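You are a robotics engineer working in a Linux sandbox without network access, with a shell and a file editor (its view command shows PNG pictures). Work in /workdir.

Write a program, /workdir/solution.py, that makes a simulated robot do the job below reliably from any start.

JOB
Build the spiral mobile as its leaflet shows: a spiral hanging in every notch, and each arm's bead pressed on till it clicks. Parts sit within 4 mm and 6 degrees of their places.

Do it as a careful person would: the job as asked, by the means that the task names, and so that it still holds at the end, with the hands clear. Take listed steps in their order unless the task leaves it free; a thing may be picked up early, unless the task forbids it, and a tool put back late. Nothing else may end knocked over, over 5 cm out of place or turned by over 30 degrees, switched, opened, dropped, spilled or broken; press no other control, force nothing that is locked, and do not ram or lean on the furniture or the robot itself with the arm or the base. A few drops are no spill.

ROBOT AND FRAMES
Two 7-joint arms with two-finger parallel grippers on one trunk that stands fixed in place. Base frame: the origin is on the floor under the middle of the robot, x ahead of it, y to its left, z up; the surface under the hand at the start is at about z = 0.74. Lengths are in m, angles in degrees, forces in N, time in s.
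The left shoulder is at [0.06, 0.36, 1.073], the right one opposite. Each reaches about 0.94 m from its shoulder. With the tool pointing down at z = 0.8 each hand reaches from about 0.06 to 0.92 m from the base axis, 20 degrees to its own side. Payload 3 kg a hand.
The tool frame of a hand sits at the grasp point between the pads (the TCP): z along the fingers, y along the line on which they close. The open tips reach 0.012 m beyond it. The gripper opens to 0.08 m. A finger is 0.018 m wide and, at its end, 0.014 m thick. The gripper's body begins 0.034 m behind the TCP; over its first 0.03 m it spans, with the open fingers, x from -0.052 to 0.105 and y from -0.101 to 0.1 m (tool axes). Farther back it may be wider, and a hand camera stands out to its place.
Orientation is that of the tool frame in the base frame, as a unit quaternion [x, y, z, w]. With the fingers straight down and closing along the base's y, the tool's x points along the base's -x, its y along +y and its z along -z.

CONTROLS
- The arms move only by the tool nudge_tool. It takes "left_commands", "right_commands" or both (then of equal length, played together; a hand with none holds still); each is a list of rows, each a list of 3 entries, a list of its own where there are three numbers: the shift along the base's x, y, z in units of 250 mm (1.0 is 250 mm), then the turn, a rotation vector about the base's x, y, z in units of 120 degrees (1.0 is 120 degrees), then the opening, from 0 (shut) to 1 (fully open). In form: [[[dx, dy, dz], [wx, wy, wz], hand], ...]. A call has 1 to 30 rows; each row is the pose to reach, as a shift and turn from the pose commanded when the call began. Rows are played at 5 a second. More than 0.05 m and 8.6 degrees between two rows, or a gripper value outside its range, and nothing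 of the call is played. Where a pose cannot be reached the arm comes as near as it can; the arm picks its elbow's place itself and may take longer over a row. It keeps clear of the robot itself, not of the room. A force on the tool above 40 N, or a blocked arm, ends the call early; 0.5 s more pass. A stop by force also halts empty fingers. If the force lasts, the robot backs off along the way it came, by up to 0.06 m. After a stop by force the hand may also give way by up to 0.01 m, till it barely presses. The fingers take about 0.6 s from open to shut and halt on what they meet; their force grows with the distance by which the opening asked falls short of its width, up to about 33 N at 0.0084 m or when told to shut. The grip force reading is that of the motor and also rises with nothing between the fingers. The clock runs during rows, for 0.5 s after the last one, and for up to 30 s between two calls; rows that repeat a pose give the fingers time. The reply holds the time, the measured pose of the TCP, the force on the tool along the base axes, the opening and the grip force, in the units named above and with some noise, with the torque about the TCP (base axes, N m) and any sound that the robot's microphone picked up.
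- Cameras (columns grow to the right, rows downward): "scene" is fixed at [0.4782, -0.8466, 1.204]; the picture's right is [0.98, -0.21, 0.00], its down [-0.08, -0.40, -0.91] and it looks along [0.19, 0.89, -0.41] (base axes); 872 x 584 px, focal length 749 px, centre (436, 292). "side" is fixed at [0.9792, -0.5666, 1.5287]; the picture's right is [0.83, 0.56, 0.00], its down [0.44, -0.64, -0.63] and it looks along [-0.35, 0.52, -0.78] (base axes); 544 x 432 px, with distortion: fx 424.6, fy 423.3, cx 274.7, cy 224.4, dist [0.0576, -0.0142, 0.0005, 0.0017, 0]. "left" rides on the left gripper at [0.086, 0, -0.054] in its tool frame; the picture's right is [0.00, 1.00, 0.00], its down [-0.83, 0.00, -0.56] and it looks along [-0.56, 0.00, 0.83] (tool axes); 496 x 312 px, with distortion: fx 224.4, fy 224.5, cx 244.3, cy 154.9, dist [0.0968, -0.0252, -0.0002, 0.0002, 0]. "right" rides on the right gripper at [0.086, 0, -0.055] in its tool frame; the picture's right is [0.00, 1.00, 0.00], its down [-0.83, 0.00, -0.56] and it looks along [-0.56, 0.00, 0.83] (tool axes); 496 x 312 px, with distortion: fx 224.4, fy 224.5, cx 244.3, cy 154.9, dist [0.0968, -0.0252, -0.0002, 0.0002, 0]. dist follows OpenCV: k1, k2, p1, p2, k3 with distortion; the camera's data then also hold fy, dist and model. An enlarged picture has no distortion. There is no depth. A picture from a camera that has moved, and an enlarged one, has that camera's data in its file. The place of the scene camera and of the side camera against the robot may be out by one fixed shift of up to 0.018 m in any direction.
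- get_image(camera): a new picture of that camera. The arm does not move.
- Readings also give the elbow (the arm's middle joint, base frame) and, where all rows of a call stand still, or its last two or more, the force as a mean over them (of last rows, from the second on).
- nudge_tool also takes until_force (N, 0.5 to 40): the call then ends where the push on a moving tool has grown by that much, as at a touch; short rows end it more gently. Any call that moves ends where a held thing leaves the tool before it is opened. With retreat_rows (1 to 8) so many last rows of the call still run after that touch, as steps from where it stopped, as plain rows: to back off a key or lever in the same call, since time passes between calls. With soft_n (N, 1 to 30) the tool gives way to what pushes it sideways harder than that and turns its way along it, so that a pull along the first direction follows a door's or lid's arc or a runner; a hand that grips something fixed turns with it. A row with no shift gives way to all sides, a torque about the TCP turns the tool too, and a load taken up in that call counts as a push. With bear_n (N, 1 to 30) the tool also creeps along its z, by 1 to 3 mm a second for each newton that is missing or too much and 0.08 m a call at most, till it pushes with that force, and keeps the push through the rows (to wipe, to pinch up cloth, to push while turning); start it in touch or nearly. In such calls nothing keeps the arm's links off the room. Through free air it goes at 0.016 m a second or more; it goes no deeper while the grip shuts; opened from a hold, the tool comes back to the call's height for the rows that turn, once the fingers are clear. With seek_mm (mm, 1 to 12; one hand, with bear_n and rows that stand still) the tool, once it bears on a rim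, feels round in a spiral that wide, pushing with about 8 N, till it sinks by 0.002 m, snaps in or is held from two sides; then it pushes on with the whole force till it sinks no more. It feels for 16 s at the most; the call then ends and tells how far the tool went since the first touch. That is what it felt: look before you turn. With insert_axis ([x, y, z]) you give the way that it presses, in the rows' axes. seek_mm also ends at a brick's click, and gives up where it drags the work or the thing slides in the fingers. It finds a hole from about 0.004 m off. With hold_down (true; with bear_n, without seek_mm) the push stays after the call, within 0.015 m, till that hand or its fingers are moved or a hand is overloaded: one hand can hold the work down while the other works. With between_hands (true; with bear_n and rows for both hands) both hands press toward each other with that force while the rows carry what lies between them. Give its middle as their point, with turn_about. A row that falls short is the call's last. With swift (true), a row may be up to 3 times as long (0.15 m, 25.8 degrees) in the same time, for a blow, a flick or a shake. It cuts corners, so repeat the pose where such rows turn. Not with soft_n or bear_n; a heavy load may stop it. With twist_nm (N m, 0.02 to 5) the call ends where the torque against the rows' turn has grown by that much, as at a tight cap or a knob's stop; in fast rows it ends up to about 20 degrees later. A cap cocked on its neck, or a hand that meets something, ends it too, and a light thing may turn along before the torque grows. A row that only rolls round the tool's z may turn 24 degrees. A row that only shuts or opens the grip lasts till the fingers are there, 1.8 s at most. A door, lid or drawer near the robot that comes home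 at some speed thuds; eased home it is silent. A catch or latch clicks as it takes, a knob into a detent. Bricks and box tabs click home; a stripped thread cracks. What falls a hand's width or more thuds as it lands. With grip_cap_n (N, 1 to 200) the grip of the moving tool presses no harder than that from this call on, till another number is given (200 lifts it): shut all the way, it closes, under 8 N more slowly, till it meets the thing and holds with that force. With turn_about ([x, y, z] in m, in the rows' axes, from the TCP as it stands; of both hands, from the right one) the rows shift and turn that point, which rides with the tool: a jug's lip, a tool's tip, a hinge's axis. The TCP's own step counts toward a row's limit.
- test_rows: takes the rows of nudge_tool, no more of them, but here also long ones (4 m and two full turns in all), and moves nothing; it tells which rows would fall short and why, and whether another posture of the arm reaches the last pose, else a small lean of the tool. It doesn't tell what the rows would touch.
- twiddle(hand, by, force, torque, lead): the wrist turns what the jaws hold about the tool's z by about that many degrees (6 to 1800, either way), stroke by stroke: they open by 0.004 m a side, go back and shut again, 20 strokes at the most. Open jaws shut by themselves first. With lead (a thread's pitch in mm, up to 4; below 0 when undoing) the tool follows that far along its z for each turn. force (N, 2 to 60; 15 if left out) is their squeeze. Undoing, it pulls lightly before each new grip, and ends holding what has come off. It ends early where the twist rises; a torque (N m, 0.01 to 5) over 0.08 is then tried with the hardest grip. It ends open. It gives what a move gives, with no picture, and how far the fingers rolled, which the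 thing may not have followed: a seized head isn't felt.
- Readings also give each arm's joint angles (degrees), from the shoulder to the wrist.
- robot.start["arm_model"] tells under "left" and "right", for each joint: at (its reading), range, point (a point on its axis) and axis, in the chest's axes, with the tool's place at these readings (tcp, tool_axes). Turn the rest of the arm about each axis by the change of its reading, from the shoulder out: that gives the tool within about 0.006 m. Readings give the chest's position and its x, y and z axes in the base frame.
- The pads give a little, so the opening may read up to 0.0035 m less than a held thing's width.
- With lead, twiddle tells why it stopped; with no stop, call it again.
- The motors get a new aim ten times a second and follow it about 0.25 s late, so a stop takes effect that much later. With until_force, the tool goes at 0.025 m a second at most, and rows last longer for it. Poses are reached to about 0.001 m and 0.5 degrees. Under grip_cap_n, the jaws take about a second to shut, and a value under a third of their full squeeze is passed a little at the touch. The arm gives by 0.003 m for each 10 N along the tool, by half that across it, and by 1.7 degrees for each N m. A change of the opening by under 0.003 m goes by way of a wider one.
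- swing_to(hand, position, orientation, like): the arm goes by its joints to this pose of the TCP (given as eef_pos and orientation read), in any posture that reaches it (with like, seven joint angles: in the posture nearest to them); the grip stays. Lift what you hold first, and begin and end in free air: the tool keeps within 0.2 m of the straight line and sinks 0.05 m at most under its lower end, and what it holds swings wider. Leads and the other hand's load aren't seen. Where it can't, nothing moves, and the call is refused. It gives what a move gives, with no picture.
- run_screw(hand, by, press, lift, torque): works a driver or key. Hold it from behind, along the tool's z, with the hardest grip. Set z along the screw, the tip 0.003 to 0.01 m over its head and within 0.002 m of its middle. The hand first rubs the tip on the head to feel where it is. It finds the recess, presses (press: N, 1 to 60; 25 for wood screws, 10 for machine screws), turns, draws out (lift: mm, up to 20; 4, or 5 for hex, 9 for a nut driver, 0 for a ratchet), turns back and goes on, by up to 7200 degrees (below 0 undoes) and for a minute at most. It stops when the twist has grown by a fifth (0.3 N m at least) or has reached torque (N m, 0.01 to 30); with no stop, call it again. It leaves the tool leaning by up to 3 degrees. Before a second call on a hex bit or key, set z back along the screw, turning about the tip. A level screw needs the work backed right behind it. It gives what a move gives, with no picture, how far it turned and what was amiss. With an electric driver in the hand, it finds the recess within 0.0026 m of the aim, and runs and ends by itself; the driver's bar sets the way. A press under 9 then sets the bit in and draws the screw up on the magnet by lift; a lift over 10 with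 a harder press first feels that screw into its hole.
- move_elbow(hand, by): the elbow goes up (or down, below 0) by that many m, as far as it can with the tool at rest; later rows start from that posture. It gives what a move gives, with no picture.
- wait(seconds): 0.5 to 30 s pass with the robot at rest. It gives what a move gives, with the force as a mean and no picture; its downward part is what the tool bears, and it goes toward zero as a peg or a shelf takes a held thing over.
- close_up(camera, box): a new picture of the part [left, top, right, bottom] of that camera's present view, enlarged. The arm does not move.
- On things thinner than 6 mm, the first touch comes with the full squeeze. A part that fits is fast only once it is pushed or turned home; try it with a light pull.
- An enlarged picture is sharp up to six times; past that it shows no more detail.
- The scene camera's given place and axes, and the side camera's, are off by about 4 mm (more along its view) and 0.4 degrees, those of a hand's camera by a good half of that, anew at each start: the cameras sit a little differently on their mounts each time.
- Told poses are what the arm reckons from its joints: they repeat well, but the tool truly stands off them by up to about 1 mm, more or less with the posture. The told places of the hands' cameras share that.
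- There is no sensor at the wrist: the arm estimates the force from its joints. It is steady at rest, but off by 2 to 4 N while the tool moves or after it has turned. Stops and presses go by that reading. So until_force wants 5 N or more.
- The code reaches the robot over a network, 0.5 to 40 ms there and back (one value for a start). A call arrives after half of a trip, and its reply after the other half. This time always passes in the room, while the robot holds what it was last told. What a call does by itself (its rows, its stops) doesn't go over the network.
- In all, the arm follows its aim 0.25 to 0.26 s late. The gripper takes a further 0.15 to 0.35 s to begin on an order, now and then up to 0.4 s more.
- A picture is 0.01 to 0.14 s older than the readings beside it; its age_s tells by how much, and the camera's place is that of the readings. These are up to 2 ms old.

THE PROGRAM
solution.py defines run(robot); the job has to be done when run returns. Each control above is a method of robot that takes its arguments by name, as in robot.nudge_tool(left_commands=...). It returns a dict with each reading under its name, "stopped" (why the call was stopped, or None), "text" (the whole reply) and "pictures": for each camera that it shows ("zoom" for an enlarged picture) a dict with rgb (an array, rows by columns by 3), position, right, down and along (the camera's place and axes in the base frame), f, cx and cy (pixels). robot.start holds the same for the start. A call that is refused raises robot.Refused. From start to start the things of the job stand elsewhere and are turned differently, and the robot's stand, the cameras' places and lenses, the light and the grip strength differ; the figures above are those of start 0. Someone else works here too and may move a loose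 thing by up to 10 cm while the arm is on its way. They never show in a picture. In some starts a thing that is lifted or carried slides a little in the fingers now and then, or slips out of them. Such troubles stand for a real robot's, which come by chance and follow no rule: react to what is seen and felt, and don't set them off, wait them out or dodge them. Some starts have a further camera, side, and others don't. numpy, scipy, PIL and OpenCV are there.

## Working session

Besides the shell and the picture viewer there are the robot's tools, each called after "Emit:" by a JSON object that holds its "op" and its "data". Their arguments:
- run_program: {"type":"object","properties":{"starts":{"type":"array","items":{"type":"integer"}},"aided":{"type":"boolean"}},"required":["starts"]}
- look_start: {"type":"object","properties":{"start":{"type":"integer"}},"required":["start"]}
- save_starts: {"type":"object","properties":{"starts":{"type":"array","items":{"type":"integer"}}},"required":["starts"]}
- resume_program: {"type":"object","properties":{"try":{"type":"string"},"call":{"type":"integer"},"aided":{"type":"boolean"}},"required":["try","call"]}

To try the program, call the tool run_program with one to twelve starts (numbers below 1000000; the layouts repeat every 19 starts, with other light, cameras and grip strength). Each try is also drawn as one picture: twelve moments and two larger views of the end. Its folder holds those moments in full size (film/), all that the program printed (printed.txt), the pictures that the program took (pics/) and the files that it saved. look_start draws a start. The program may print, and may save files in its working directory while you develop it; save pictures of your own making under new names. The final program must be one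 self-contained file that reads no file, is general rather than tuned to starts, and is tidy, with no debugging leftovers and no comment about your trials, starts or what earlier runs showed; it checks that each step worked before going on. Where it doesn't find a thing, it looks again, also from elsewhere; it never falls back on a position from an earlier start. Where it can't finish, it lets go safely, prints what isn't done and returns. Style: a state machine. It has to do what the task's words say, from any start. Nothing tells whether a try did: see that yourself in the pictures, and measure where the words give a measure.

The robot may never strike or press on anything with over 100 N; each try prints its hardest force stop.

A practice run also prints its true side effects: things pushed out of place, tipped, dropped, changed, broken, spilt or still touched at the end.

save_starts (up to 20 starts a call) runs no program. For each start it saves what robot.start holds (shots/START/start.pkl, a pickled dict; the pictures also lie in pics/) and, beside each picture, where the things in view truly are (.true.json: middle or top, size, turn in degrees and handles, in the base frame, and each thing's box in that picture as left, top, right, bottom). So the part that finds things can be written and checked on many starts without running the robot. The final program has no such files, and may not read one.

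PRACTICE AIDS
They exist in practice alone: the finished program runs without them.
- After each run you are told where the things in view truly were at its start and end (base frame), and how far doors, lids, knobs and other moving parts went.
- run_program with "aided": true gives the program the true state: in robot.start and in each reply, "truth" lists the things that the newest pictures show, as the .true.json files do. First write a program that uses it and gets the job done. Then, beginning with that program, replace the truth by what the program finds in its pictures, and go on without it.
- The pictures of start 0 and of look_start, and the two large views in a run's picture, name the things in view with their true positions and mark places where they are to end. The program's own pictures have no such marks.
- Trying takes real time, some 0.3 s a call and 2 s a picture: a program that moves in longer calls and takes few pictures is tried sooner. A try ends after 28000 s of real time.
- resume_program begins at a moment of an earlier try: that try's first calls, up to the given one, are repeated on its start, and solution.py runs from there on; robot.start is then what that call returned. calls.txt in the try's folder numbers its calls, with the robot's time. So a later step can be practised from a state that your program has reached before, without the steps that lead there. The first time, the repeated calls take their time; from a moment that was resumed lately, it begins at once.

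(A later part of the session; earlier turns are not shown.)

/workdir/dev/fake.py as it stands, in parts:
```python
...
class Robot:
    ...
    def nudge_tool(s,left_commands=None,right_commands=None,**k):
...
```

```bash
cd /workdir; cat src/i_steps.py
```

```text
# ---------------------------------------------------------------- the leaflet's steps

class State(Enum):
    SURVEY = "finding the parts"
    CLEAR = "making room for the mobile"
    POST = "the post in the foot"
    HUB = "the hub on the post"
    ARMS = "the arms in the hub"
    INNER = "the inner spirals"
    OUTER = "the outer spirals"
    BEADS = "the beads"
    FINISH = "standing the mobile upright"
    DONE = "done"


# The arms in the order in which they come round in each step, so that the purple one ends in front.
ROUNDS = {State.ARMS: (0, 3, 2, 1), State.INNER: (0, 3, 2, 1), State.OUTER: (1, 0, 3, 2), State.BEADS: (2, 1, 0, 3)}
MISSES = np.array([[0, 0], [0, 1], [0, -1], [1, 0], [-1, 0], [0, 2], [0, -2]])


def station_yaws(k):
    """The hub's yaw with arm k pointing at the robot, and after it others that leave more room at the sides."""
    return [180 - 90 * k + aside for aside in (0, -45, 45, -25, 25, -65, 65)]


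class Builder(Workshop):
    def __init__(self, robot):
        super().__init__(robot)
        self.upright, self.misses = False, Counter()

    def open_work(self):
        """For each state, what is left of it."""
        mobile = self.mobile
        if self.place is None:
            return {State.SURVEY: [None]}
        done = {State.ARMS: mobile.arms, State.BEADS: mobile.beads,
                State.INNER: {k for k, notch in mobile.spirals if notch == "inner"},
                State.OUTER: {k for k, notch in mobile.spirals if notch == "outer"}}
        work = {State.CLEAR: [] if mobile.post or self.right.held else self.in_the_way(),
                State.POST: [None] * (mobile.post is None), State.HUB: [None] * (mobile.hub is None),
                **{state: [k for k in order if k not in done[state]] for state, order in ROUNDS.items()},
                State.FINISH: [None] * (not self.upright)}
        return {state: left for state, left in work.items() if left}

    def in_the_way(self):
        return [thing for thing in self.world.things if thing.kind != "post"
                and (in_the_way(thing, self.mobile.foot.p, self.place) or not self.movable(thing))]

    def survey(self, _):
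        world, uncalibrated = self.world, list(self.hands)
        for hand in self.hands:
            self.visit(hand, OUTLOOKS[0])
            hand.white = hand.white * table_colour(hand.look()) / 128
        for outlooks in (OUTLOOKS[:4], OUTLOOKS[4:7], OUTLOOKS[7:]):
            for hand in self.hands:
                self.park(self.other(hand))
                for outlook in outlooks:
                    self.visit(hand, outlook)
                    if hand in uncalibrated and hand.calibrate():
                        uncalibrated.remove(hand)
                    self.observe(hand, mapping=True)
            if world.foot() and world.leaflet and all(len(world.named(name)) >= count for name, count in PARTS.items()):
                break
        self.park(self.right)
        if world.foot() is None:
            raise Trouble("the foot is not to be seen")
        self.plan()

    def plan(self):
        world = self.world
        world.mobile = Mobile(world.foot())
        world.floor.finish(world.things, world.mobile.foot, world.leaflet)
        self.place = choose_place(self.right.chain, world.floor, world.things, world.mobile.foot, world.leaflet)

    def clear(self, thing):
        self.relay(thing)

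    def look_down_on(self, point, far):
        """Brings the right hand's camera over a point, as straight above it as the arm can."""
        hand = self.right
        self.park(self.left)
        bearing = azimuth_of(point - hand.chain.shoulder)
        for aside, tilt in product((0, -20, 20), (34, 22, 10)):
            R = lean(bearing + aside, tilt, True)
            goal = Pose(point - R @ hand.camera(Z * far), R)
            q = hand.chain.posture(goal)
            if q is not None and hand.clearance(q, self.world.obstacles()) > 0.02:
                return self.travel(hand, goal, q)
        raise Trouble("the right hand can't look down there")

    def view_socket(self):
        hand, mobile = self.right, self.mobile
        hand.grip(OPEN)
        for _ in range(3):
            self.look_down_on(mobile.foot.p, 0.19)
            view = self.look(hand, mobile.foot.p, 0.025)
            foot, support = fit_pose(socket_outline, mobile.foot, (0.002, 0.002, 0), (0, 0, 6), [view])
            if support > 0.8:
                mobile.foot = foot
                return
            for foot in find_feet(Classes(self.look(hand))):
                mobile.foot = foot.pose
        raise Trouble("the foot isn't where it was seen")

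    def view_post(self):
        """Finds the standing post, and with it the foot."""
        hand, mobile = self.right, self.mobile
        hand.grip(OPEN)
        for aside in ((-0.08, 0, 0), (0, -0.08, 0), (0, 0.08, 0)):
            self.look_down_on(mobile.foot.p + aside, 0.36)
            near = [post for post in find_standing_posts(Classes(self.look(hand))) if norm(post.pose.p - mobile.post.p) < 0.15]
            if near:
                return mobile.stand(max(near, key=lambda post: post.merit).pose)
        mobile.post = None
        raise Trouble("the post doesn't stand in the foot")

    def way_in(self, post):
        """The best way round to seat the held post and then draw the foot to its place by a low grip."""
        chain, mobile, world, ways = self.right.chain, self.mobile, self.world, []
        obstacles = np.vstack([body_of([thing for thing in world.things + [world.leaflet] if thing and thing.kind != "post"]), TRUNK])
        drawn = np.linspace(np.zeros(3), self.place - mobile.foot.p, 6)
        for quarter in range(4):
            seat = mobile.seat_of_post() * flat((0, 0, 0), 90 * quarter)
            tool = seat * post.pose.inverse()
            for height in TABLE + np.arange(0.08, 0.13, 0.005):
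                path = [tool] + [Pose([*tool.p[:2], height] + shift, tool.R) for shift in drawn]
                if min(hand_gap(pose, 0.045, obstacles) for pose in path) > 0.008:
                    q = chain.posture(tool.shifted(Z * 0.06), *path)
                    if q is not None and links_gap(chain.links(q)[1], obstacles) > 0.05:
                        ways.append((min(chain.margin(q), 25) - 1000 * max(height, TABLE + 0.095), seat, q, height))
                    break
        return max(ways, key=lambda way: way[0])[1:] if ways else None

    def lower_home(self, hand, tool, depth, slack):
        """Lowers the held part by its joint's depth to this pose of the tool, feeling for the way in if it must."""
        hand.go(tool.shifted(Z * (depth + 0.004 + slack)))
        hand.step(-Z * (depth + 0.008 + 2 * slack), pace=0.003, touch=8)
        if hand.pose.p[2] > tool.p[2] + 0.003:
            hand.seek(-Z, 12, 4)
        if abs(hand.pose.p[2] - tool.p[2]) > slack:
            raise Trouble(f"the {hand.held.name} doesn't go home")

    def set_post(self, _):
        hand, mobile = self.right, self.mobile
        if not hand.held:
            self.view_socket()
        self.fetch(hand, "post", accept=self.way_in)
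        way = self.way_in(hand.held)
        if way is None:
            raise Trouble("the hand can't bring the post to the socket")
        seat, q, height = way
        self.travel(hand, (seat * hand.held.pose.inverse()).shifted(Z * 0.06), q)
        self.inspect(hand)
        try:
            self.lower_home(hand, seat * hand.held.pose.inverse(), SOCKET_DEPTH, 0.01)
        except Trouble:
            hand.step(Z * 0.05, pace=0.01)
            raise
        hand.grip(0.035)
        mobile.post = mobile.seat_of_post()
        try:
            self.draw_foot(hand, height)
        finally:
            hand.grip(0.045)
            hand.step(-hand.pose.R[:, 2] * 0.06, pace=0.012)

    def draw_foot(self, hand, height):
        """Grips the seated post low down, so that the foot doesn't tip, and draws it to the mobile's place."""
        mobile = self.mobile
        way = self.place - mobile.foot.p
        if norm(way) > 0.005:
            hand.go(Pose([*hand.pose.p[:2], height], hand.pose.R), touch=8)
            hand.grip(0)
            start = hand.pose.p
            hand.step(way + unit(way) * 0.005, pace=0.005)
            hand.step(-unit(way) * 0.005, pace=0.002)
            mobile.stand(mobile.post.shifted((hand.pose.p - start) * [1, 1, 0]))

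    def set_hub(self, _):
        hand, mobile = self.right, self.mobile
        if not hand.held:
            self.view_post()
        self.fetch(hand, "hub")
        ways = []
        for quarter in range(4):
            tool = mobile.seat_of_hub() * flat((0, 0, 0), 90 * quarter) * hand.held.pose.inverse()
            q = hand.chain.posture(tool.shifted(Z * 0.06), tool.shifted(Z * 0.05 - heading(tool.yaw) * 0.05), tool)
            if q is not None:
                ways.append((abs(q[6]), tool, q))
        if not ways:
            raise Trouble("the hand can't bring the hub to the post")
        _, tool, q = min(ways, key=lambda way: way[0])
        self.travel(hand, tool.shifted(Z * 0.06), q)
        self.inspect(hand)
        views = []
        for side in (1, -1):
            hand.go(tool.shifted(Z * 0.05 - heading(tool.yaw) * 0.045 + heading(tool.yaw + 90) * side * 0.03))
            views.append(self.look(hand, mobile.post(SIGNS * POST / 2), 0.015))
        post, support = fit_pose(standing_post_outline, mobile.post, (0.004, 0.004, 0.0006), (2, 2, 5), views, None, mobile.foot)
        if support < 0.5:
            raise Trouble("the post isn't where it was seen")
        mobile.stand(post)
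        seat = flat(mobile.seat_of_hub().p, hand.load.pose.yaw + wrap(post.yaw - hand.load.pose.yaw, 90))
        tool = seat * hand.held.pose.inverse()
        with self.leaving(hand, tool.shifted(Z * 0.08)):
            self.lower_home(hand, tool, HUB_DEPTH, 0.004)
            hand.grip(0.072)
            mobile.hub = flat(seat.p, wrap(seat.yaw + 90, 90) - 90 - 90 * ROUNDS[State.ARMS][0])

    def watch_hub(self):
        """Brings the left hand's camera to where it sees the hub from the front, and gives the hub's pose from there."""
        hand, hub = self.left, self.mobile.hub
        R = lean(azimuth_of(hub.p - hand.chain.shoulder), 20)
        goal = Pose(hub.p - R @ hand.camera(Z * 0.36), R)
        if norm(goal.p - hand.pose.p) > 0.04:
            self.travel(hand, goal)
        seen = self.fit_hub([self.look(hand, hub(SIGNS * HUB / 2), 0.02)], (0.006, 0.006, 0.0003), (2, 2, 2))
        if seen is None:
            raise Trouble("the hub can't be watched")
        return seen

    def fit_arm(self, k):
        hand, mobile = self.right, self.mobile
        self.fetch(hand, "arm", [facing - 90 * k for facing in (-90, -120, -60, -150, 180)])
        tool = mobile.seat_of_arm(k) * hand.held.pose.inverse()
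        inward = heading(mobile.arm(k).yaw)
        above = tool.shifted(Z * 0.07 - inward * 0.02)
        q = hand.chain.posture(above, tool.shifted(-inward * 0.03), tool.shifted(inward * 0.01))
        self.travel(hand, above, q)
        self.inspect(hand)
        views = []
        for side in (1, -1):
            hand.go(above.shifted(np.cross(Z, inward) * side * 0.045))
            views.append(self.look(hand, mobile.hub(SIGNS * HUB / 2), 0.012))
        hub = self.fit_hub(views, (0.004, 0.004, 0.001), (2, 2, 3))
        if hub is None:
            raise Trouble("the hub isn't where it was seen")
        mobile.settle(hub)
        seat = mobile.seat_of_arm(k) * Pose(np.r_[0, MISSES[self.misses["arm", k] % len(MISSES)] * 0.001])
        inward, depth = seat.R[:, 0], -0.005
        before = (seat * hand.held.pose.inverse()).shifted(-inward * (BORE_DEPTH - depth))
        hand.go(before.shifted(Z * 0.01 - inward * 0.004))
        hand.go(before)
        unpushed = self.watch_hub()
        try:
            while depth < BORE_DEPTH - 0.001:
                hand.step(inward * min(BORE_DEPTH - depth + 0.001, 0.012), pace=0.002, touch=10)
                pushed = self.watch_hub().p - unpushed.p
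                mobile.settle(hub.shifted(pushed))
                depth = (hand.pose.p - before.p - pushed) @ inward - 0.005
                if (mobile.hub.p - mobile.foot.p) @ inward > 0.012 or (hand.pose.p - before.p) @ inward > 0.045:
                    break
            if depth < BORE_DEPTH - 0.005:
                self.misses["arm", k] += 1
                raise Trouble("the arm doesn't go into the hub")
        except Trouble:
            hand.go(before.shifted(-inward * 0.02), pace=0.003)
            raise
        hand.grip(0.024)
        mobile.arms.add(k)
        hand.step(Z * 0.07, pace=0.012)
        self.view_arm(hand, k, [hand.pose.shifted(np.cross(Z, inward) * 0.04)])

    def view_arm(self, hand, k, stands):
        """Measures arm k from these poses of the hand. Gives its pose, and the views."""
        mobile, views = self.mobile, []
        for stand in stands:
            hand.go(stand)
            views.append(self.look(hand, mobile.arm(k)(corners((0, 0.093), (0,), (0, -0.018))), 0.014))
        parts = [part for part in mobile.parts() if part.kind in ("spiral", "bead")]
        outline = lambda eye: arm_outline(eye, ARM_LEN - BORE_DEPTH - 0.003)
        guess = mobile.arm(k)
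        arm, support = fit_pose(outline, guess, (0.005, 0.004, 0.002), (0, 3, 4), views, body_of(parts), guess * Pose(X * 0.1))
        if support < 0.45:
            raise Trouble("an arm isn't where it should be")
        return arm, views

    def stands(self, k):
        """The left hand's pose before the tip of arm k, and those to the left and right that it looks from."""
        arm = self.mobile.arm(k)
        R, inward = lean(arm.yaw, 90, True), heading(arm.yaw)
        return [Pose(arm.p - inward * back + np.cross(Z, inward) * side - Z * 0.01, R)
                for back, side in ((0.065, 0), (0.045, 0.06), (0.045, -0.06))]

    def come_to_arm(self, k):
        """Brings the left hand, level, before arm k; measures what it holds, and the arm."""
        hand = self.left
        front, *sides = self.stands(k)
        self.travel(hand, front, hand.chain.posture(front, *sides, front.shifted(front.R[:, 2] * 0.14 - Z * 0.045)))
        self.inspect(hand)
        return self.view_arm(hand, k, sides)[0]

    def ring_on(self, arm, views, notch):
        """The pose of the spiral that hangs near this notch, and how far its ring is off it; None if there is none."""
        guess = hanging(arm, NOTCH[notch])
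        ring, support = fit_pose(ring_outline, guess, (0.001, 0.001, 0.005), (10, 4, 2), views,
                                 carried(arm, BODIES["arm"]), guess * Pose(X * RING_R))
        return (ring, arm.inverse()(ring(X * RING_R))[0] - NOTCH[notch]) if support > 0.4 else None

    def hang(self, k, notch, name):
        hand, mobile = self.left, self.mobile
        self.fetch(hand, name, station_yaws(k))
        self.turn_to(station_yaws(k)[0])
        self.park(self.right)
        arm = self.come_to_arm(k)
        level = Pose(R=lean(arm.yaw, 90, True))
        upright = Pose(R=hanging(arm, 0).R @ hand.held.pose.R.T)
        R = level.toward(upright, min(1, 15 / (norm(turn_of(upright.R @ level.R.T)) + 1e-6))).R

        def ring_at(along, drop=0.0):
            return Pose(arm(X * along) - Z * drop - R @ hand.held.pose.p, R)

        hand.go(ring_at(-0.035))
        hand.go(ring_at(-0.012))
        with self.leaving(hand, ring_at(-0.05, 0.004), 0.046):
            if hand.go(ring_at(NOTCH[notch]), pace=0.008, touch=8):
                raise Trouble(f"the ring of the {name} caught on the arm")
            hand.go(ring_at(NOTCH[notch], 0.008), pace=0.002)
            hand.grip(0.046)
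            mobile.spirals.add((k, notch))
        arm, views = self.view_arm(hand, k, self.stands(k)[1:])
        found = self.ring_on(arm, views, notch)
        hand.go(self.stands(k)[0])
        if found is None:
            mobile.spirals.remove((k, notch))
            raise Trouble(f"the {name} doesn't hang on its arm")

    def hang_inner(self, k):
        self.hang(k, "inner", "orange spiral")

    def hang_outer(self, k):
        self.hang(k, "outer", f"{COLOURS[k]} spiral")

    def press_bead(self, k):
        hand, mobile = self.left, self.mobile
        self.fetch(hand, f"{COLOURS[k]} bead", station_yaws(k))
        self.turn_to(station_yaws(k)[0])
        self.grip_hub(quarters=[k])
        try:
            arm = self.come_to_arm(k)
            seat = bead_seat(arm * Pose(np.r_[0, MISSES[self.misses["bead", k] % len(MISSES)] * 0.001]))
            tool, inward = seat * hand.held.pose.inverse(), arm.R[:, 0]
            hand.go(tool.shifted(-inward * 0.03))
            hand.go(tool.shifted(-inward * (PIN_LEN + 0.003)))
            with self.leaving(hand, tool.shifted(-inward * 0.06), 0.04):
                reply = hand.step(inward * (PIN_LEN + 0.018), pace=0.001, touch=14)
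                if "snap" not in reply["text"]:
                    self.misses["bead", k] += 1
                    raise Trouble(f"the {hand.held.name} didn't click")
                hand.grip(0.04)
                mobile.beads.add(k)
        finally:
            self.release_hub()

    def finish(self, _):
        self.turn_to(station_yaws(ROUNDS[State.BEADS][-1])[0])
        self.upright = True

    def let_go(self):
        """Lays down whatever is held, and brings both hands to rest."""
        for hand in sorted(self.hands, key=lambda hand: norm(hand.pose.p - self.place) if self.place is not None else 0):
            for _ in range(3):
                try:
                    if hand.held:
                        self.put_back(hand)
                    self.park(hand)
                    break
                except Trouble as trouble:
                    print(f"While letting go: {trouble}.")

    def run(self):
        steps = {State.SURVEY: self.survey, State.CLEAR: self.clear, State.POST: self.set_post, State.HUB: self.set_hub,
                 State.ARMS: self.fit_arm, State.INNER: self.hang_inner, State.OUTER: self.hang_outer,
                 State.BEADS: self.press_bead, State.FINISH: self.finish}
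        failures = 0
        while failures < 6:
            state, left = next(iter(self.open_work().items()), (State.DONE, None))
            if state is State.DONE:
                break
            try:
                steps[state](left[0])
                failures = 0
            except Trouble as trouble:
                print(f"Trouble with {state.value}: {trouble}.")
                failures += 1
                if failures % 2 == 0:
                    self.let_go()
        self.let_go()
        undone = [state.value for state in self.open_work()]
        print("Not done: " + "; ".join(undone) + "." if undone else "The mobile is built.")


def run(robot):
    Builder(robot).run()
```

```bash
cd /workdir; ls dev; cat dev/dev.sh dev/mk.sh dev/ed.py dev/sum.sh dev/fk.sh; cat dev/tail.py
```

```text
base.py
calib.py
calib2.py
dev.sh
e1.py
ed.py
fake.py
fake_more.py
fits.py
fk.sh
kin.py
last.sh
layouts.pkl
layouts.py
lib.py
links.py
maps.py
mk.sh
mont.py
mosaic.py
places.py
shots.py
showp.py
simplan.py
sum.sh
tail.py
tdet.py
why.py
worlds
#!/bin/bash
# dev.sh [python line appended]
cd /workdir; cat src/*.py dev/tail.py > solution.py; for l in "$@"; do echo "$l" >> solution.py; done; python3 -m py_compile solution.py; python3 -m pyflakes solution.py 2>/dev/null | head
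#!/bin/bash
cd /workdir; cat "$@" > solution.py; python3 -m py_compile solution.py
def sub(f,a,b,n=1):
    p='/workdir/'+(f if '/' in f else 'src/'+f); s=open(p).read()
    assert a in s,(f,a[:70])
    open(p,'w').write(s.replace(a,b) if n==0 else s.replace(a,b,n))
def between(f,a,b,new):
    p='/workdir/'+(f if '/' in f else 'src/'+f); s=open(p).read(); i=s.index(a); j=s.index(b,i) if b else len(s)
    open(p,'w').write(s[:i]+new+s[j:])
#!/bin/bash
# sum.sh RUN : short digest of each start's log
for d in /workdir/runs/$1_start*; do echo "--- $(basename $d) $(grep 'end real' $d/log.txt) | $(grep ' place' $d/log.txt | head -1| cut -c1-70)"; grep "^!!\|Traceback\|Error" $d/log.txt | cut -c1-150 | uniq -c; echo "    rings: $(grep 'ring off' $d/log.txt | awk '{printf "%s ",$3}') relays: $(grep -c '== relay' $d/log.txt) seeks: $(grep -c ' seek<' $d/log.txt)"; done
#!/bin/bash
# fk.sh worlds... : two at a time
cd /workdir; export OMP_NUM_THREADS=1 OPENBLAS_NUM_THREADS=1; printf "%s\n" "$@" | xargs -P2 -I{} sh -c 'timeout ${T:-120} python3 dev/fake.py {} > /tmp/fk_{}.txt 2>&1 || echo " TIMEOUT" >> /tmp/fk_{}.txt'; for w in "$@"; do cut -c1-${C:-420} /tmp/fk_$w.txt; done


# ======================= dev logging (not part of the final program)
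import time as _time, traceback as _tb, sys as _sys, os as _os, pickle as _pk
np.set_printoptions(precision=4, suppress=True, linewidth=220)
_D = dict(n=0, pic=0, truth=[], t0=_time.time(), link=None)
def log(*a):
    with open('log.txt', 'a') as f: _print(*a, file=f)
_print = print
def print(*a): _print(*a); log('!!', *a)
def _where():
    return '<'.join([f.name for f in _tb.extract_stack()[:-2] if f.name not in ('call','play','run','<module>','wrapped','__exit__','_call','_fit_pose','<listcomp>','<genexpr>') and 'solution' in f.filename][::-1][:4])
_call0 = Link.call
def _call(self, control, **k):
    _D['link'] = self
    r = _call0(self, control, **k); _D['n'] += 1
    if r.get('truth'): _D['truth'] = r['truth']
    if control not in ('close_up', 'get_image'):
        h = k.get('hand') or ('left' if 'left_commands' in k else 'right')
        extra = [l for l in r['text'].split('\n') if l and not l.startswith(('left_','right_','time','chest','left joints','right joints','stops so','stopped in'))]
        log(f"[{_D['n']}] t={r['time']:.0f} {control[:5]} {h[0]} {_where()} p={r[h+'_eef_pos']} F={r[h+'_force']} o={r[h+'_opening']} q={[round(a) for a in r[h+'_joint angles']]} {(r['stopped'] or '')[:90]} {[e[:150] for e in extra] or ''}")
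    return r
Link.call = _call
def _draw(view, rows):
    im = (np.clip(view.rgb / np.percentile(view.rgb, 99.5), 0, 1) ** 0.7 * 255).astype('u1')[..., ::-1].copy()
    for r, col in rows:
        for u in view.project(r[:, :3]): cv2.circle(im, tuple(int(a) for a in np.clip(u, -99, 2000) * 16), 13, col, -1, cv2.LINE_AA, 4)
    return im
_fit0 = fit_pose
def _fit_pose(outline, guess, shift, angle, views, hidden=None, pivot=None):
    pose, support = _fit0(outline, guess, shift, angle, views, hidden, pivot)
    w = _where()
    if 'find_' not in w.split('<')[0]:
        _D['pic'] += 1; ims = []
        for v in views:
            r = placed(outline, pose, pose)(np.zeros(6), v)
            keep = (r[:, 15] > 0) & v.shows(r[:, :3]) & ~screened(r[:, :3], v.pose.p, v.screens if hidden is None else np.vstack([v.screens, hidden]))
            ims.append(_draw(v, [(r[keep], (0, 255, 0))])[:312, :496])
        im = np.hstack([cv2.copyMakeBorder(i, 0, 312 - i.shape[0], 0, 496 - i.shape[1], 0) for i in ims])
        t = f"{_D['pic']} {w.split('<')[0]} {support:.2f}"
        cv2.putText(im, t, (3, 13), 0, 0.5, (0, 0, 0), 3); cv2.putText(im, t, (3, 13), 0, 0.5, (0, 255, 255), 1)
        cv2.imwrite(f"f{_D['pic']:03d}.jpg", im, [1, 88])
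        d = (pivot or guess).inverse(); a, b = d * guess, d * pose
        near = sorted(_D['truth'], key=lambda t: min(norm(np.array(t['centre']) - pose(o)) for o in ((0,0,0),(0.06,0,0),(-0.0565,0,0),(0,0,-.015))))[:1]
        tr = ''
        for t in near:
            k = t['name'].split()[-1]; mid = pose({'arm': (0.0605,0,0), 'spiral': (-0.0565,0,0), 'foot': (0,0,-.015)}.get(k, (0,0,0)))
            tr = f"| true {k} err={np.round((mid - t['centre']) * 1000, 1)} yaw={t['yaw']} tilt={t['tilt']}"
        log(f"   fit {_D['pic']} {w} sup={support:.2f} p={pose.p} yaw={pose.yaw:.1f} d={np.round((b.p - a.p) * 1000, 1)} r={np.round(turn_of(b.R @ a.R.T), 1)} {tr}")
        if _os.environ.get('KEEP') or KEEP: _pk.dump(dict(views=[dict(rgb=v.rgb.astype('f2'), p=v.pose.p, R=v.pose.R, f=v.f, c=v.centre, covered=v.covered, screens=v.screens) for v in views], guess=(guess.p, guess.R), pose=(pose.p, pose.R), pivot=pivot and (pivot.p, pivot.R), hidden=hidden, shift=shift, angle=angle, where=w, truth=_D['truth']), open(f"k{_D['pic']:03d}.pkl", 'wb'))
    return pose, support
fit_pose = _fit_pose
KEEP = False
def _wrap(cls, name):
    f = getattr(cls, name)
    def wrapped(self, *a, **k):
        log(f"== {name} {[getattr(x, 'name', x) for x in a if not callable(x) and not isinstance(x, list)]} real={_time.time() - _D['t0']:.0f}")
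        try: r = f(self, *a, **k)
        except Trouble as e:
            log('   trouble in', name, e); raise
        if name == 'survey':
            log('   place', self.place, 'foot', self.mobile.foot.p, self.mobile.foot.yaw, 'leaflet', self.world.leaflet and self.world.leaflet.pose.p)
            for t in self.world.things: log('     ', t.name, t.middle, round(t.pose.yaw), round(t.merit, 2))
            for h in self.hands: log('   mount', h.mount.p * 1000, turn_of(h.mount.R), h.white)
            _pk.dump(dict(things=[(t.kind, t.pose.p, t.pose.R, t.colour, t.merit) for t in self.world.things], foot=(self.mobile.foot.p, self.mobile.foot.R), leaflet=self.world.leaflet and (self.world.leaflet.pose.p, self.world.leaflet.pose.R), bare=self.world.floor.bare, place=self.place), open('world.pkl', 'wb'))
        if name == 'ring_on':
            log('   ring off', r and round(r[1] * 1000, 1)); SIDE_VIEW and _side(self, a[0](X * 0.05), f"ring {a[2]} {r and round(r[1] * 1000, 1)}")
        if name == 'press_bead' and SIDE_VIEW: _side(self, self.mobile.arm(a[0])(X * 0.03), 'bead')
        if name == STOP_AFTER: raise SystemExit
        return r
    setattr(cls, name, wrapped)
STOP_AFTER = None; SIDE_VIEW = False
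def _side(self, p, text):
    link = self.left.link; c = link.robot.start['pictures']['scene']; v = View(c); u = v.project(np.array(p)); w, h = v.size / 12
    im = link.call('close_up', camera='scene', box=[float(x) for x in (u[0] - w, u[1] - h, u[0] + w, u[1] + h)])['pictures']['zoom']['rgb'][..., ::-1].copy()
    cv2.putText(im, text, (3, 25), 0, 0.9, (0, 0, 255), 2); cv2.imwrite(f"side{_D['pic']:03d}.jpg", im)
for _n in ('survey', 'clear', 'set_post', 'set_hub', 'fit_arm', 'hang_inner', 'hang_outer', 'press_bead', 'finish', 'turn_to', 'relay', 'take', 'put_back', 'ring_on', 'let_go'): _wrap(Builder, _n)
_run0 = run
def run(robot):
    try: _run0(robot)
    except SystemExit: pass
    except Exception: log(_tb.format_exc()); _print(_tb.format_exc()[-600:])
    log('end real', round(_time.time() - _D['t0']), 'calls', _D['n'], 'cpu', round(_time.process_time()))
```

```bash
cd /workdir; cat dev/fake.py dev/fake_more.py; cat dev/fits.py; ls runs | tail -30
```

```text
# kinematic stand-in: belief = truth. usage: fake.py [-v] world ...   (world: layout number or run dir)
import sys,time,copy,traceback
exec(open('/workdir/dev/lib.py').read()); exec(open('/workdir/dev/maps.py').read())
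V='-v' in sys.argv
W={'post':.0172,'hub':.056,'arm':.0068,'bead':.0189,'spiral':.027}
def where(n=4): return '<'.join([f.name for f in traceback.extract_stack()[:-1] if 'all_src' in f.filename and f.name not in('call','play','run','step','go','swing','<module>')][::-1][:n])
class Robot:
    class Refused(Exception): pass
    def __init__(s,start):
        s.start=dict(start); s.st=dict(start); s.t=0; s.n=0; s.warn={}; s.carry=0
        ch=Pose(start['chest position'],np.array(start['chest axes']).T)
        s.ch={h:Chain(start['arm_model'][h],ch) for h in HANDS}; s.q={h:np.array(start[h+'_joint angles'],float) for h in HANDS}; s.o={h:.08 for h in HANDS}
        s.start.update(s.reply())
    def reply(s):
        r=dict(stopped=None,text='heard: snap',time=s.t); s.n+=1
        for h in HANDS:
            T=s.ch[h].forward(s.q[h])[0]
            r.update({h+'_eef_pos':T.p,h+'_orientation':Rotation.from_matrix(T.R).as_quat(),h+'_opening':s.o[h],h+'_joint angles':s.q[h].copy(),h+'_force':np.zeros(3),h+'_grip_force':0})
        return r
    def note(s,k,g):
        k=(k,where()); s.warn[k]=min(s.warn.get(k,1),g)
    def check(s,h):
        b=s.b; hand=getattr(b,h); tool,L=s.ch[h].links(s.q[h])
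        if not b.world.mobile: return
        O=np.vstack([body_of(b.world.things),body_of(b.mobile.parts()+[b.world.leaflet])])
        g=links_gap(L,O)+.006
        if g<.005: s.note('links',g)
        loc=carried(tool.inverse(),O); g=gap_between(WRIST,loc)
        for m,hf,R in HAND_BLOCKS: g=min(g,np.min(np.linalg.norm(np.maximum(np.abs((loc[:,:3]-m)@R)-hf,0),axis=1)-loc[:,3]))
        if g<.002: s.note('palm-'+min(b.world.things+b.mobile.parts()+[b.world.leaflet],key=lambda t:hand_gap(tool,.2,body_of([t]))).kind,g)
        o='left' if h=='right' else 'right'; B=s.ch[h].body(s.q[h],s.o[h])[5:]
        g=gap_between(B,s.ch[o].body(s.q[o],s.o[o]))
        if g<.012: s.note('other',g)
        g=gap_between(B,TRUNK)
        if g<-.005: s.note('trunk',g)
    def nudge_tool(s,left_commands=None,right_commands=None,**k):
        h='left' if left_commands else 'right'; rows=left_commands or right_commands; C=s.ch[h]; T=C.forward(s.q[h])[0]
        for i,(d,w,o) in enumerate(rows):
            goal=Pose(T.p+np.array(d)*.25,turn(np.array(w)*120)@T.R); m=C.margin; C.margin=lambda q:99
            q=C.solve(goal,s.q[h]); C.margin=m
            if q is None: s.note('short',-1); break
            if m(q)<3 and q[3]>43 or q[3]<32: s.note('limit',m(q)/1000)
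            s.q[h]=q
            if i%3==0 or i==len(rows)-1: s.check(h)
        dt=.5+.2*len(rows); s.t+=dt; s.carry+=dt*sum(bool(x.held) for x in s.b.hands)
        if o>0: s.o[h]=o*.08
        elif s.o[h] not in W.values():
            T=C.forward(s.q[h])[0]; t=min(s.b.world.things+s.b.mobile.parts()[1:3],key=lambda t:gap_between(body_of([t]),balls(T.p,0))); s.o[h]=W[t.kind]
        if V: sys.stdout.write('\n'+' '.join(map(str,('   n',h[0],where(),C.forward(s.q[h])[0].p.round(3),s.q[h].round()))))
        return s.reply()
    def swing_to(s,hand,position,orientation,like):
        for q in np.linspace(s.q[hand],like,6)[1:]: s.q[hand]=q; s.check(hand)
        s.t+=2; s.carry+=2*sum(bool(x.held) for x in s.b.hands)
        if V: sys.stdout.write('\n'+' '.join(map(str,('   s',hand[0],where(),np.round(position,3),s.q[hand].round()))))
        return s.reply()
    def wait(s,**k): return s.reply()
class Dummy: pass
Hand.look=lambda s,*a,**k:Dummy()
fit_pose=lambda outline,guess,*a,**k:(guess,1.0)
Classes=lambda v:v
def load(w):
    if os.path.exists(f'/workdir/dev/worlds/{w}.pkl'):
        d=pickle.load(open(f'/workdir/dev/worlds/{w}.pkl','rb'))
        return [Thing(k,Pose(p,R),c,m) for k,p,R,c,m in d['things']],Pose(*d['foot']),Thing('leaflet',Pose(*d['leaflet'])),d['bare']
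    T,edge=layout(int(w)); g=Floor().grid; edge=edge or min(t.middle[0] for t in T)-.06
    return [t for t in T if t.kind not in('foot','leaflet')],[t for t in T if t.kind=='foot'][0].pose,[t for t in T if t.kind=='leaflet'][0],None if 0 else (g[:,0]>edge)&(g[:,1]>-.44)&(g[:,1]<max(t.middle[1] for t in T)+.05)
class Fake(Builder):
    def survey(s,_):
        w=s.world; w.things,foot,w.leaflet,w.floor.bare=s.given
        for h in s.hands: s.park(h)
        w.foot=lambda:foot
        s.plan()
    def observe(s,hand,mapping=False): return list(s.world.things)
    def lower_home(s,hand,tool,depth,slack): hand.go(tool.shifted(Z*.03)); hand.go(tool)
    def relay(s,thing,*a,**k):
        s.relays.append(thing.name); t=time.process_time()
        try: return Builder.relay(s,thing,*a,**k)
        finally:
            if time.process_time()-t>20: print(f'slow relay {thing.name} {round(time.process_time()-t)}')
    def turn_to(s,yaw,*a,**k):
        s.turns+=abs(wrap(yaw-s.mobile.hub.yaw))>8; return Builder.turn_to(s,yaw,*a,**k)
exec(open('/workdir/dev/fake_more.py').read())
def make(w,seed=None):
    global find_standing_posts
    r=Robot(pickle.load(open(f'/workdir/shots/{int(str(w).split("_")[0])%19}/start.pkl','rb'))); b=r.b=Fake(r); b.given=load(w); b.relays=[]; b.turns=0
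    find_standing_posts=lambda c:[Thing('post',b.mobile.post)]
    return r,b
def trial(w):
    t=time.process_time(); r,b=make(w); print('==',w,end=' ')
    said=[]
    globals()['print']=lambda *a:said.append(a[0])
    try: b.run()
    except Exception: said.append(traceback.format_exc()[-700:])
    del globals()['print']; print(' | '.join(f'{c}x {m[:110] if "File" not in m else m}' for m,c in Counter(said).items()).replace('1x The mobile is built.','OK').replace('Trouble with ',''),end='')
    print(f'   P={b.place[:2] if b.place is not None else None} t={r.t:.0f} carry={r.carry:.0f} cpu={time.process_time()-t:.0f} turns={b.turns} relays={",".join(n[:2]+n.split()[-1][0] for n in b.relays)}')
    for (k,wh),g in r.warn.items(): print(f'   ! {k} {g*1000:.0f} {wh}')
    sys.stdout.flush()
if __name__=='__main__':
    for w in sys.argv[1:]:
        if w!='-v': trial(w)
import sys,glob,cv2,numpy as np
run=glob.glob(f'/workdir/runs/{sys.argv[1]}*')[0]; ims=[]
for n in sys.argv[2:]:
    im=cv2.imread(f'{run}/f{int(n):03d}.jpg'); ims+=[im[:,i:i+496] for i in range(0,im.shape[1],496)]
while len(ims)%3: ims.append(ims[0]*0)
cv2.imwrite('/tmp/m.png',np.vstack([np.hstack(ims[i:i+3]) for i in range(0,len(ims),3)]))
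011_start3
012_start3
013_start3
014_start3
015_start3
016_start3
017_start1
017_start13
017_start3
017_start8
019_start9
020_start9
021_start0
021_start3
021_start6
021_start7
022_start1
022_start10
022_start11
022_start2
022_start4
022_start5
022_start8
023_start12
023_start13
023_start14
023_start15
023_start16
023_start17
023_start18
```

```bash
cd /workdir; grep -n "== fit_arm" runs/021_start3/log.txt; awk '/== fit_arm/{c++} c>=1 && c<=6' runs/021_start3/log.txt | grep -v "swing\|travel" | grep "fit_arm\|watch_hub\|view_arm\|!!" | grep -v "fetch\|take" | sed 's/q=\[.*\] //; s/<wrapped//; s/o=0.00[0-9]*//' | cut -c1-190 | head -90
```

```text
135:== fit_arm [0] real=110
174:== fit_arm [0] real=141
199:== fit_arm [3] real=156
265:== fit_arm [2] real=201
332:== fit_arm [1] real=248
== fit_arm [0] real=110
   fit 9 inspect<fit_arm sup=0.86 p=[ 0.6138 -0.2283  1.0042] yaw=96.0 d=[ 0.8  0.1 -0.5] r=[-0.   0.3  0. ] | true arm err=[-0.5 -2.1 -0.1] yaw=6.0 tilt=90
[144] t=188 nudge r step<go<fit_arm p=[0.5648, -0.1821, 1.0062] F=[-0.1, 1.4, -0.5]   
[146] t=190 nudge r step<go<fit_arm p=[0.6546, -0.1726, 1.006] F=[-3.5, 0.5, -1.4]   
   fit 10 fit_hub<fit_arm sup=0.90 p=[ 0.5991 -0.0774  0.9247] yaw=-82.8 d=[ 0.4  0.3 -1. ] r=[-0.4  0.8  1.4] | true hub err=[-0.9 -0.4 -1.3] yaw=97.0 tilt=0
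[148] t=191 nudge r step<go<fit_arm p=[0.6123, -0.1842, 0.9438] F=[-1.9, 0.3, -0.1]   
[149] t=192 nudge r step<go<fit_arm p=[0.6131, -0.1834, 0.9437] F=[-1.4, 0.9, 0.4]   
[150] t=193 nudge r step<go<fit_arm p=[0.6127, -0.1787, 0.9349] F=[-2.4, 0.7, -1.1]   
[151] t=194 nudge r step<go<fit_arm p=[0.6124, -0.1796, 0.9335] F=[-1.7, 1.0, -2.2]   
   fit 11 fit_hub<watch_hub<fit_arm sup=0.84 p=[ 0.5999 -0.0775  0.9248] yaw=-82.9 d=[0.2 0.8 0.1] r=[ 0.7 -1.1 -0.1] | true hub err=[-0.1 -0.5 -1.2] yaw=97.0 tilt=0
[155] t=199 nudge r step<fit_arm p=[0.6115, -0.1689, 0.9339] F=[1.7, -1.8, 3.9]   
   fit 12 fit_hub<watch_hub<fit_arm sup=0.83 p=[ 0.5984 -0.0709  0.9249] yaw=-80.6 d=[-6.6  0.1  0.1] r=[ 0.8 -2.6  2.1] | true hub err=[ 0.4  0.1 -1.1] yaw=100.0 tilt=2
[157] t=200 nudge r step<fit_arm p=[0.6105, -0.158, 0.9356] F=[0.3, -3.5, 3.5]   
   fit 13 fit_hub<watch_hub<fit_arm sup=0.69 p=[ 0.5984 -0.0612  0.925 ] yaw=-80.8 d=[-9.4  2.   0. ] r=[ 0.7 -3.4  2. ] | true hub err=[ 1.4 -1.2 -2. ] yaw=100.0 tilt=5
[159] t=204 nudge r step<go<fit_arm p=[0.6142, -0.1971, 0.9324] F=[-1.6, -1.3, -0.1]   
[160] t=205 nudge r step<go<fit_arm p=[0.6153, -0.2002, 0.9334] F=[-2.0, -1.2, 1.2]   
[161] t=206 nudge r step<go<fit_arm p=[0.615, -0.1988, 0.9334] F=[-2.3, -1.2, 1.3]   
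   trouble in fit_arm the arm doesn't go into the hub
!! Trouble with the arms in the hub: the arm doesn't go into the hub.
== fit_arm [0] real=141
   fit 14 inspect<fit_arm sup=0.71 p=[ 0.6169 -0.2102  0.9995] yaw=97.6 d=[-0.5 -0.1  1.9] r=[-0.  -1.8  0. ] | true arm err=[-1.1 -1.3 -0.9] yaw=7.0 tilt=93
[168] t=212 nudge r step<go<fit_arm p=[0.5665, -0.1654, 1.0037] F=[0.3, 0.2, 0.6]   
[169] t=212 nudge r step<go<fit_arm p=[0.5663, -0.1655, 1.0053] F=[0.4, -0.5, 0.5]   
[170] t=213 nudge r step<go<fit_arm p=[0.5659, -0.1667, 1.0043] F=[0.8, -0.1, -0.2]   
[172] t=215 nudge r step<go<fit_arm p=[0.6553, -0.1543, 1.0046] F=[0.2, -0.9, 0.7]   
   fit 15 fit_hub<fit_arm sup=0.94 p=[ 0.599  -0.0772  0.925 ] yaw=-80.3 d=[16.2 -0.7  0.3] r=[0.2 0.  2.5] | true hub err=[-1.  -0.2 -1. ] yaw=100.0 tilt=0
[174] t=216 nudge r step<go<fit_arm p=[0.6178, -0.1831, 0.9454] F=[0.4, -0.2, 0.8]   
[175] t=217 nudge r step<go<fit_arm p=[0.6166, -0.1793, 0.9349] F=[0.3, -2.9, 0.6]   
   fit 16 fit_hub<watch_hub<fit_arm sup=0.81 p=[ 0.5996 -0.0767  0.925 ] yaw=-80.4 d=[-0.5  0.7  0. ] r=[ 0.3 -1.1 -0.1] | true hub err=[-0.4  0.3 -1. ] yaw=100.0 tilt=0
[177] t=219 nudge r step<fit_arm p=[0.615, -0.1678, 0.935] F=[-0.4, 1.2, -0.8]   
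   fit 17 fit_hub<watch_hub<fit_arm sup=0.85 p=[ 0.5995 -0.0768  0.925 ] yaw=-80.3 d=[-0.3  0.7  0. ] r=[ 0.4 -1.1  0. ] | true hub err=[-0.5  0.2 -1. ] yaw=100.0 tilt=0
[179] t=221 nudge r step<fit_arm p=[0.6128, -0.1557, 0.935] F=[-0.1, -0.7, 1.5]   
   fit 18 fit_hub<watch_hub<fit_arm sup=0.83 p=[ 0.5996 -0.0768  0.925 ] yaw=-80.2 d=[-0.4  0.8  0. ] r=[ 0.3 -1.1  0.1] | true hub err=[-0.4  0.2 -1. ] yaw=100.0 tilt=0
[181] t=222 nudge r grip<fit_arm p=[0.6128, -0.1558, 0.935] F=[0.1, -0.2, 1.3] o=0.0239  
[182] t=224 nudge r step<fit_arm p=[0.6127, -0.1565, 1.0053] F=[-2.1, 0.9, -0.7] o=0.0239  
[183] t=224 nudge r step<go<view_arm<fit_arm p=[0.5734, -0.1632, 1.0044] F=[0.3, 1.2, -0.3] o=0.0239  
[184] t=225 nudge r step<go<view_arm<fit_arm p=[0.5735, -0.1628, 1.0064] F=[-0.7, 1.3, 0.2] o=0.0239  
[185] t=226 nudge r step<go<view_arm<fit_arm p=[0.5734, -0.1628, 1.0054] F=[-1.7, 1.2, 1.0] o=0.0239  
   fit 19 view_arm<fit_arm sup=0.99 p=[ 0.6208 -0.2052  0.9274] yaw=99.5 d=[1.3 0.1 1.5] r=[-0.   0.7 -0.2] | true arm err=[-0.2 -0.6 -0.8] yaw=9.0 tilt=92
== fit_arm [3] real=156
   fit 23 inspect<fit_arm sup=0.96 p=[ 0.5989 -0.23    1.0026] yaw=90.4 d=[-0.1  0.7  0.4] r=[0.  0.3 0.2] | true arm err=[-0.5 -0.5 -0.6] yaw=0.0 tilt=90
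[225] t=275 nudge r step<go<fit_arm p=[0.5544, -0.181, 1.0067] F=[-3.8, 0.6, 0.8]   
[226] t=276 nudge r step<go<fit_arm p=[0.5549, -0.1801, 1.0054] F=[-4.0, -0.8, 1.4]   
[227] t=276 nudge r step<go<fit_arm p=[0.5537, -0.1802, 1.0064] F=[-3.0, -0.5, 1.0]   
[229] t=278 nudge r step<go<fit_arm p=[0.6438, -0.1793, 1.0052] F=[-4.4, -1.3, 0.6]   
[230] t=279 nudge r step<go<fit_arm p=[0.6445, -0.1792, 1.0061] F=[-3.1, -0.6, 0.7]   
   fit 24 fit_hub<fit_arm sup=0.92 p=[ 0.598 -0.079  0.925] yaw=1.0 d=[-0.2  0.5 -0.6] r=[1.  0.  0.3] | true hub err=[-1.  0. -1.] yaw=-179.0 tilt=0
[232] t=280 nudge r step<go<fit_arm p=[0.5999, -0.1867, 0.9445] F=[-1.5, -0.6, -0.5]   
[233] t=281 nudge r step<go<fit_arm p=[0.6001, -0.1831, 0.9341] F=[-0.6, 0.5, 0.7]   
   fit 25 fit_hub<watch_hub<fit_arm sup=0.82 p=[ 0.5989 -0.0784  0.925 ] yaw=0.6 d=[ 0.9  0.5 -0. ] r=[-1.4 -0.2 -0.4] | true hub err=[-0.1  0.6 -1. ] yaw=-179.0 tilt=0
[237] t=286 nudge r step<fit_arm p=[0.6007, -0.1711, 0.9344] F=[0.0, -0.5, 0.9]   
   fit 26 fit_hub<watch_hub<fit_arm sup=0.81 p=[ 0.5995 -0.0726  0.925 ] yaw=-0.8 d=[ 1.6  6.3 -0.1] r=[-3.   0.  -1.8] | true hub err=[-0.5  0.4 -1. ] yaw=179.0 tilt=2
[239] t=288 nudge r step<fit_arm p=[0.6002, -0.1591, 0.9346] F=[0.4, -1.4, -0.1]   
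   fit 27 fit_hub<watch_hub<fit_arm sup=0.81 p=[ 0.5993 -0.075   0.925 ] yaw=-0.8 d=[ 0.7 -1.9 -0. ] r=[-2.3 -0.1 -1.8] | true hub err=[ 0.3  0.  -1. ] yaw=179.0 tilt=1
[241] t=289 nudge r step<fit_arm p=[0.6001, -0.1554, 0.9349] F=[0.6, -1.8, 1.5]   
   fit 28 fit_hub<watch_hub<fit_arm sup=0.81 p=[ 0.5993 -0.0716  0.925 ] yaw=-0.7 d=[ 1.   3.8 -0. ] r=[-2.8 -0.  -1.8] | true hub err=[ 0.3  0.4 -1. ] yaw=179.0 tilt=2
[243] t=290 nudge r step<fit_arm p=[0.5999, -0.1523, 0.9354] F=[0.5, -3.3, 1.2]   
   fit 29 fit_hub<watch_hub<fit_arm sup=0.83 p=[ 0.599  -0.0687  0.9251] yaw=-0.8 d=[ 0.6  3.4 -0. ] r=[-3.3 -0.2 -1.8] | true hub err=[-0.   0.3 -0.9] yaw=179.0 tilt=2
[245] t=291 nudge r step<fit_arm p=[0.6001, -0.1493, 0.9358] F=[-0.1, -4.8, 2.8]   
   fit 30 fit_hub<watch_hub<fit_arm sup=0.78 p=[ 0.5998 -0.0664  0.9252] yaw=-0.7 d=[1.8 2.8 0.1] r=[-3.  -0.2 -1.8] | true hub err=[ 0.8 -0.4 -1.8] yaw=179.0 tilt=2
[247] t=293 nudge r grip<fit_arm p=[0.6003, -0.149, 0.9359] F=[-0.9, 0.0, 0.5] o=0.0245  
[248] t=294 nudge r step<fit_arm p=[0.5997, -0.1482, 1.005] F=[-0.9, 2.1, -1.7] o=0.0245  
[249] t=295 nudge r step<go<view_arm<fit_arm p=[0.5601, -0.1485, 1.0042] F=[0.4, 1.1, 0.7] o=0.0245  
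[250] t=296 nudge r step<go<view_arm<fit_arm p=[0.5597, -0.149, 1.0053] F=[0.4, 1.8, 0.6] o=0.0245  
   fit 31 view_arm<fit_arm sup=0.94 p=[ 0.5995 -0.2159  0.9226] yaw=90.7 d=[-18.2   2.2  -1.8] r=[ 0.  -1.2 -0.3] | true arm err=[-0.3  0.4 -2.3] yaw=-1.0 tilt=94
== fit_arm [2] real=201
   fit 35 inspect<fit_arm sup=0.96 p=[ 0.5989 -0.2286  1.0032] yaw=90.0 d=[0.2 0.3 0.6] r=[0.  0.1 0.2] | true arm err=[-0.1 -1.1 -0.2] yaw=0.0 tilt=90
[292] t=347 nudge r step<go<fit_arm p=[0.5547, -0.1781, 1.0064] F=[0.0, -2.0, 2.0]   
[294] t=348 nudge r step<go<fit_arm p=[0.6453, -0.1777, 1.0054] F=[-1.9, -1.4, 2.1]   
[295] t=349 nudge r step<go<fit_arm p=[0.6439, -0.1771, 1.0061] F=[-0.4, -2.1, 3.3]   
[296] t=350 nudge r step<go<fit_arm p=[0.6451, -0.1776, 1.0066] F=[0.2, -2.2, 2.7]   
   fit 36 fit_hub<fit_arm sup=0.71 p=[ 0.5983 -0.0774  0.9253] yaw=90.5 d=[ 0.2  0.1 -0.3] r=[-0.  -1.3 -0. ] | true hub err=[-0.7 -0.4 -0.7] yaw=-89.0 tilt=0
[298] t=352 nudge r step<go<fit_arm p=[0.5993, -0.1849, 0.9438] F=[0.8, -0.7, 3.4]   
[299] t=353 nudge r step<go<fit_arm p=[0.599, -0.1804, 0.9346] F=[0.5, -1.5, 3.9]   
[300] t=353 nudge r step<go<fit_arm p=[0.6001, -0.1811, 0.9336] F=[0.2, -1.9, 3.5]   
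[301] t=354 nudge r step<go<fit_arm p=[0.5988, -0.1805, 0.9351] F=[-1.9, -1.1, 2.9]   
   fit 37 fit_hub<watch_hub<fit_arm sup=0.95 p=[ 0.5988 -0.0768  0.9252] yaw=90.5 d=[ 0.6 -0.5 -0.1] r=[-0.3  1.1 -0. ] | true hub err=[-0.2  0.2 -0.8] yaw=-89.0 tilt=0
[308] t=362 nudge r step<fit_arm p=[0.5989, -0.168, 0.9344] F=[-0.1, 1.4, 0.6]   
   fit 38 fit_hub<watch_hub<fit_arm sup=0.95 p=[ 0.5985 -0.0769  0.9252] yaw=89.6 d=[ 0.5 -0.3 -0.1] r=[-0.4  1.1 -0.8] | true hub err=[-0.5  0.1 -0.8] yaw=-90.0 tilt=0
[310] t=364 nudge r step<fit_arm p=[0.5994, -0.1574, 0.935] F=[0.4, 0.1, -1.3]   
   fit 39 fit_hub<watch_hub<fit_arm sup=0.94 p=[ 0.5989 -0.0749  0.9253] yaw=89.5 d=[ 2.6 -0.9 -0.1] r=[-0.3  1.7 -0.9] | true hub err=[-0.1  0.1 -0.7] yaw=-91.0 tilt=1
[312] t=365 nudge r step<fit_arm p=[0.5992, -0.1552, 0.9348] F=[1.4, 0.2, -0.3]   
   fit 40 fit_hub<watch_hub<fit_arm sup=0.96 p=[ 0.5987 -0.0753  0.9253] yaw=89.5 d=[ 0.3 -0.4 -0.1] r=[-0.3  1.6 -1. ] | true hub err=[-0.3  0.7 -0.7] yaw=-91.0 tilt=1
[314] t=366 nudge r grip<fit_arm p=[0.5986, -0.1547, 0.9347] F=[1.8, 0.5, -1.0] o=0.0245  
[315] t=368 nudge r step<fit_arm p=[0.5992, -0.1551, 1.005] F=[-0.1, 1.4, -0.2] o=0.0245  
[316] t=369 nudge r step<go<view_arm<fit_arm p=[0.5593, -0.1551, 1.0051] F=[2.0, -0.9, 1.0] o=0.0245  
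   fit 41 view_arm<fit_arm sup=0.98 p=[ 0.5991 -0.2063  0.9274] yaw=90.6 d=[0.6 0.2 1.9] r=[0.  0.9 0.1] | true arm err=[-0.5  0.1 -1.8] yaw=0.0 tilt=92
== fit_arm [1] real=248
   fit 45 inspect<fit_arm sup=0.99 p=[ 0.5984 -0.2288  1.0053] yaw=90.4 d=[-0.   0.6 -1. ] r=[0.  0.1 0.2] | true arm err=[-0.1 -0.3 -1. ] yaw=1.0 tilt=90
[352] t=415 nudge r step<go<fit_arm p=[0.5532, -0.1791, 1.0075] F=[1.1, -1.9, -0.1]   
```

```bash
cd /workdir; ls runs/021_start3 | grep -v "^f[0-9]" | head -30; sed -n 200,204p runs/021_start3/calls.txt | cut -c1-400; grep -n "hub\|heard\|leant" runs/021_start7/log.txt | head -0; grep -h "refused" runs/021_start*/log.txt | cut -c1-400 | sort | uniq -c
```

```text
calls.txt
film
film.png
log.txt
pics
printed.txt
side055.jpg
side062.jpg
side069.jpg
side076.jpg
side081.jpg
side088.jpg
side095.jpg
side102.jpg
solution.py
world.pkl
200 243.9 s nudge_tool
201 244.8 s nudge_tool
202 249.7 s nudge_tool
203 250.7 s nudge_tool
204 251.8 s nudge_tool
      3    trouble in press_bead swing_to was refused: it found no way there; nothing moved
      3 !! Trouble with the beads: swing_to was refused: it found no way there; nothing moved.
```

```bash
cd /workdir; cat > solution.py <<'EOF'
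import numpy as np, pickle
def run(robot):
    out=[]
    def go(tag,d,n=2,hold=0,**k):
        d=np.array(d,float)
        rows=[[(d*(i+1)/n/0.25).tolist(),[0,0,0],0.5] for i in range(n)]
        rows+=[rows[-1]]*hold
        r=robot.nudge_tool(right_commands=rows,**k)
        out.append((tag,d,np.array(r['right_eef_pos']),np.array(r['right_orientation']),np.array(r['right_force'])))
    go('s',[0,0,0.01])
    for i in range(24): go('A',[0.002*(-1)**i,0,0])
    for i in range(24): go('B',[0.002*(-1)**i,0,0],hold=3)
    for i in range(24): go('C',[0.0002*(-1)**i,0,0])
    for i in range(24): go('D',[0.03*(-1)**i,0,0],n=4)
    for i in range(24): go('E',[0.0006*(-1)**i,0,0])
    for i in range(16): go('F',[0.002*(-1)**i,0,0],until_force=10)
    for i in range(10): go('G',[0,0,0])
    for i in range(24): go('H',[0.001*(-1)**(i//12),0,0])
    pickle.dump(out,open('out.pkl','wb'))
EOF
```

```text
(no output)
```

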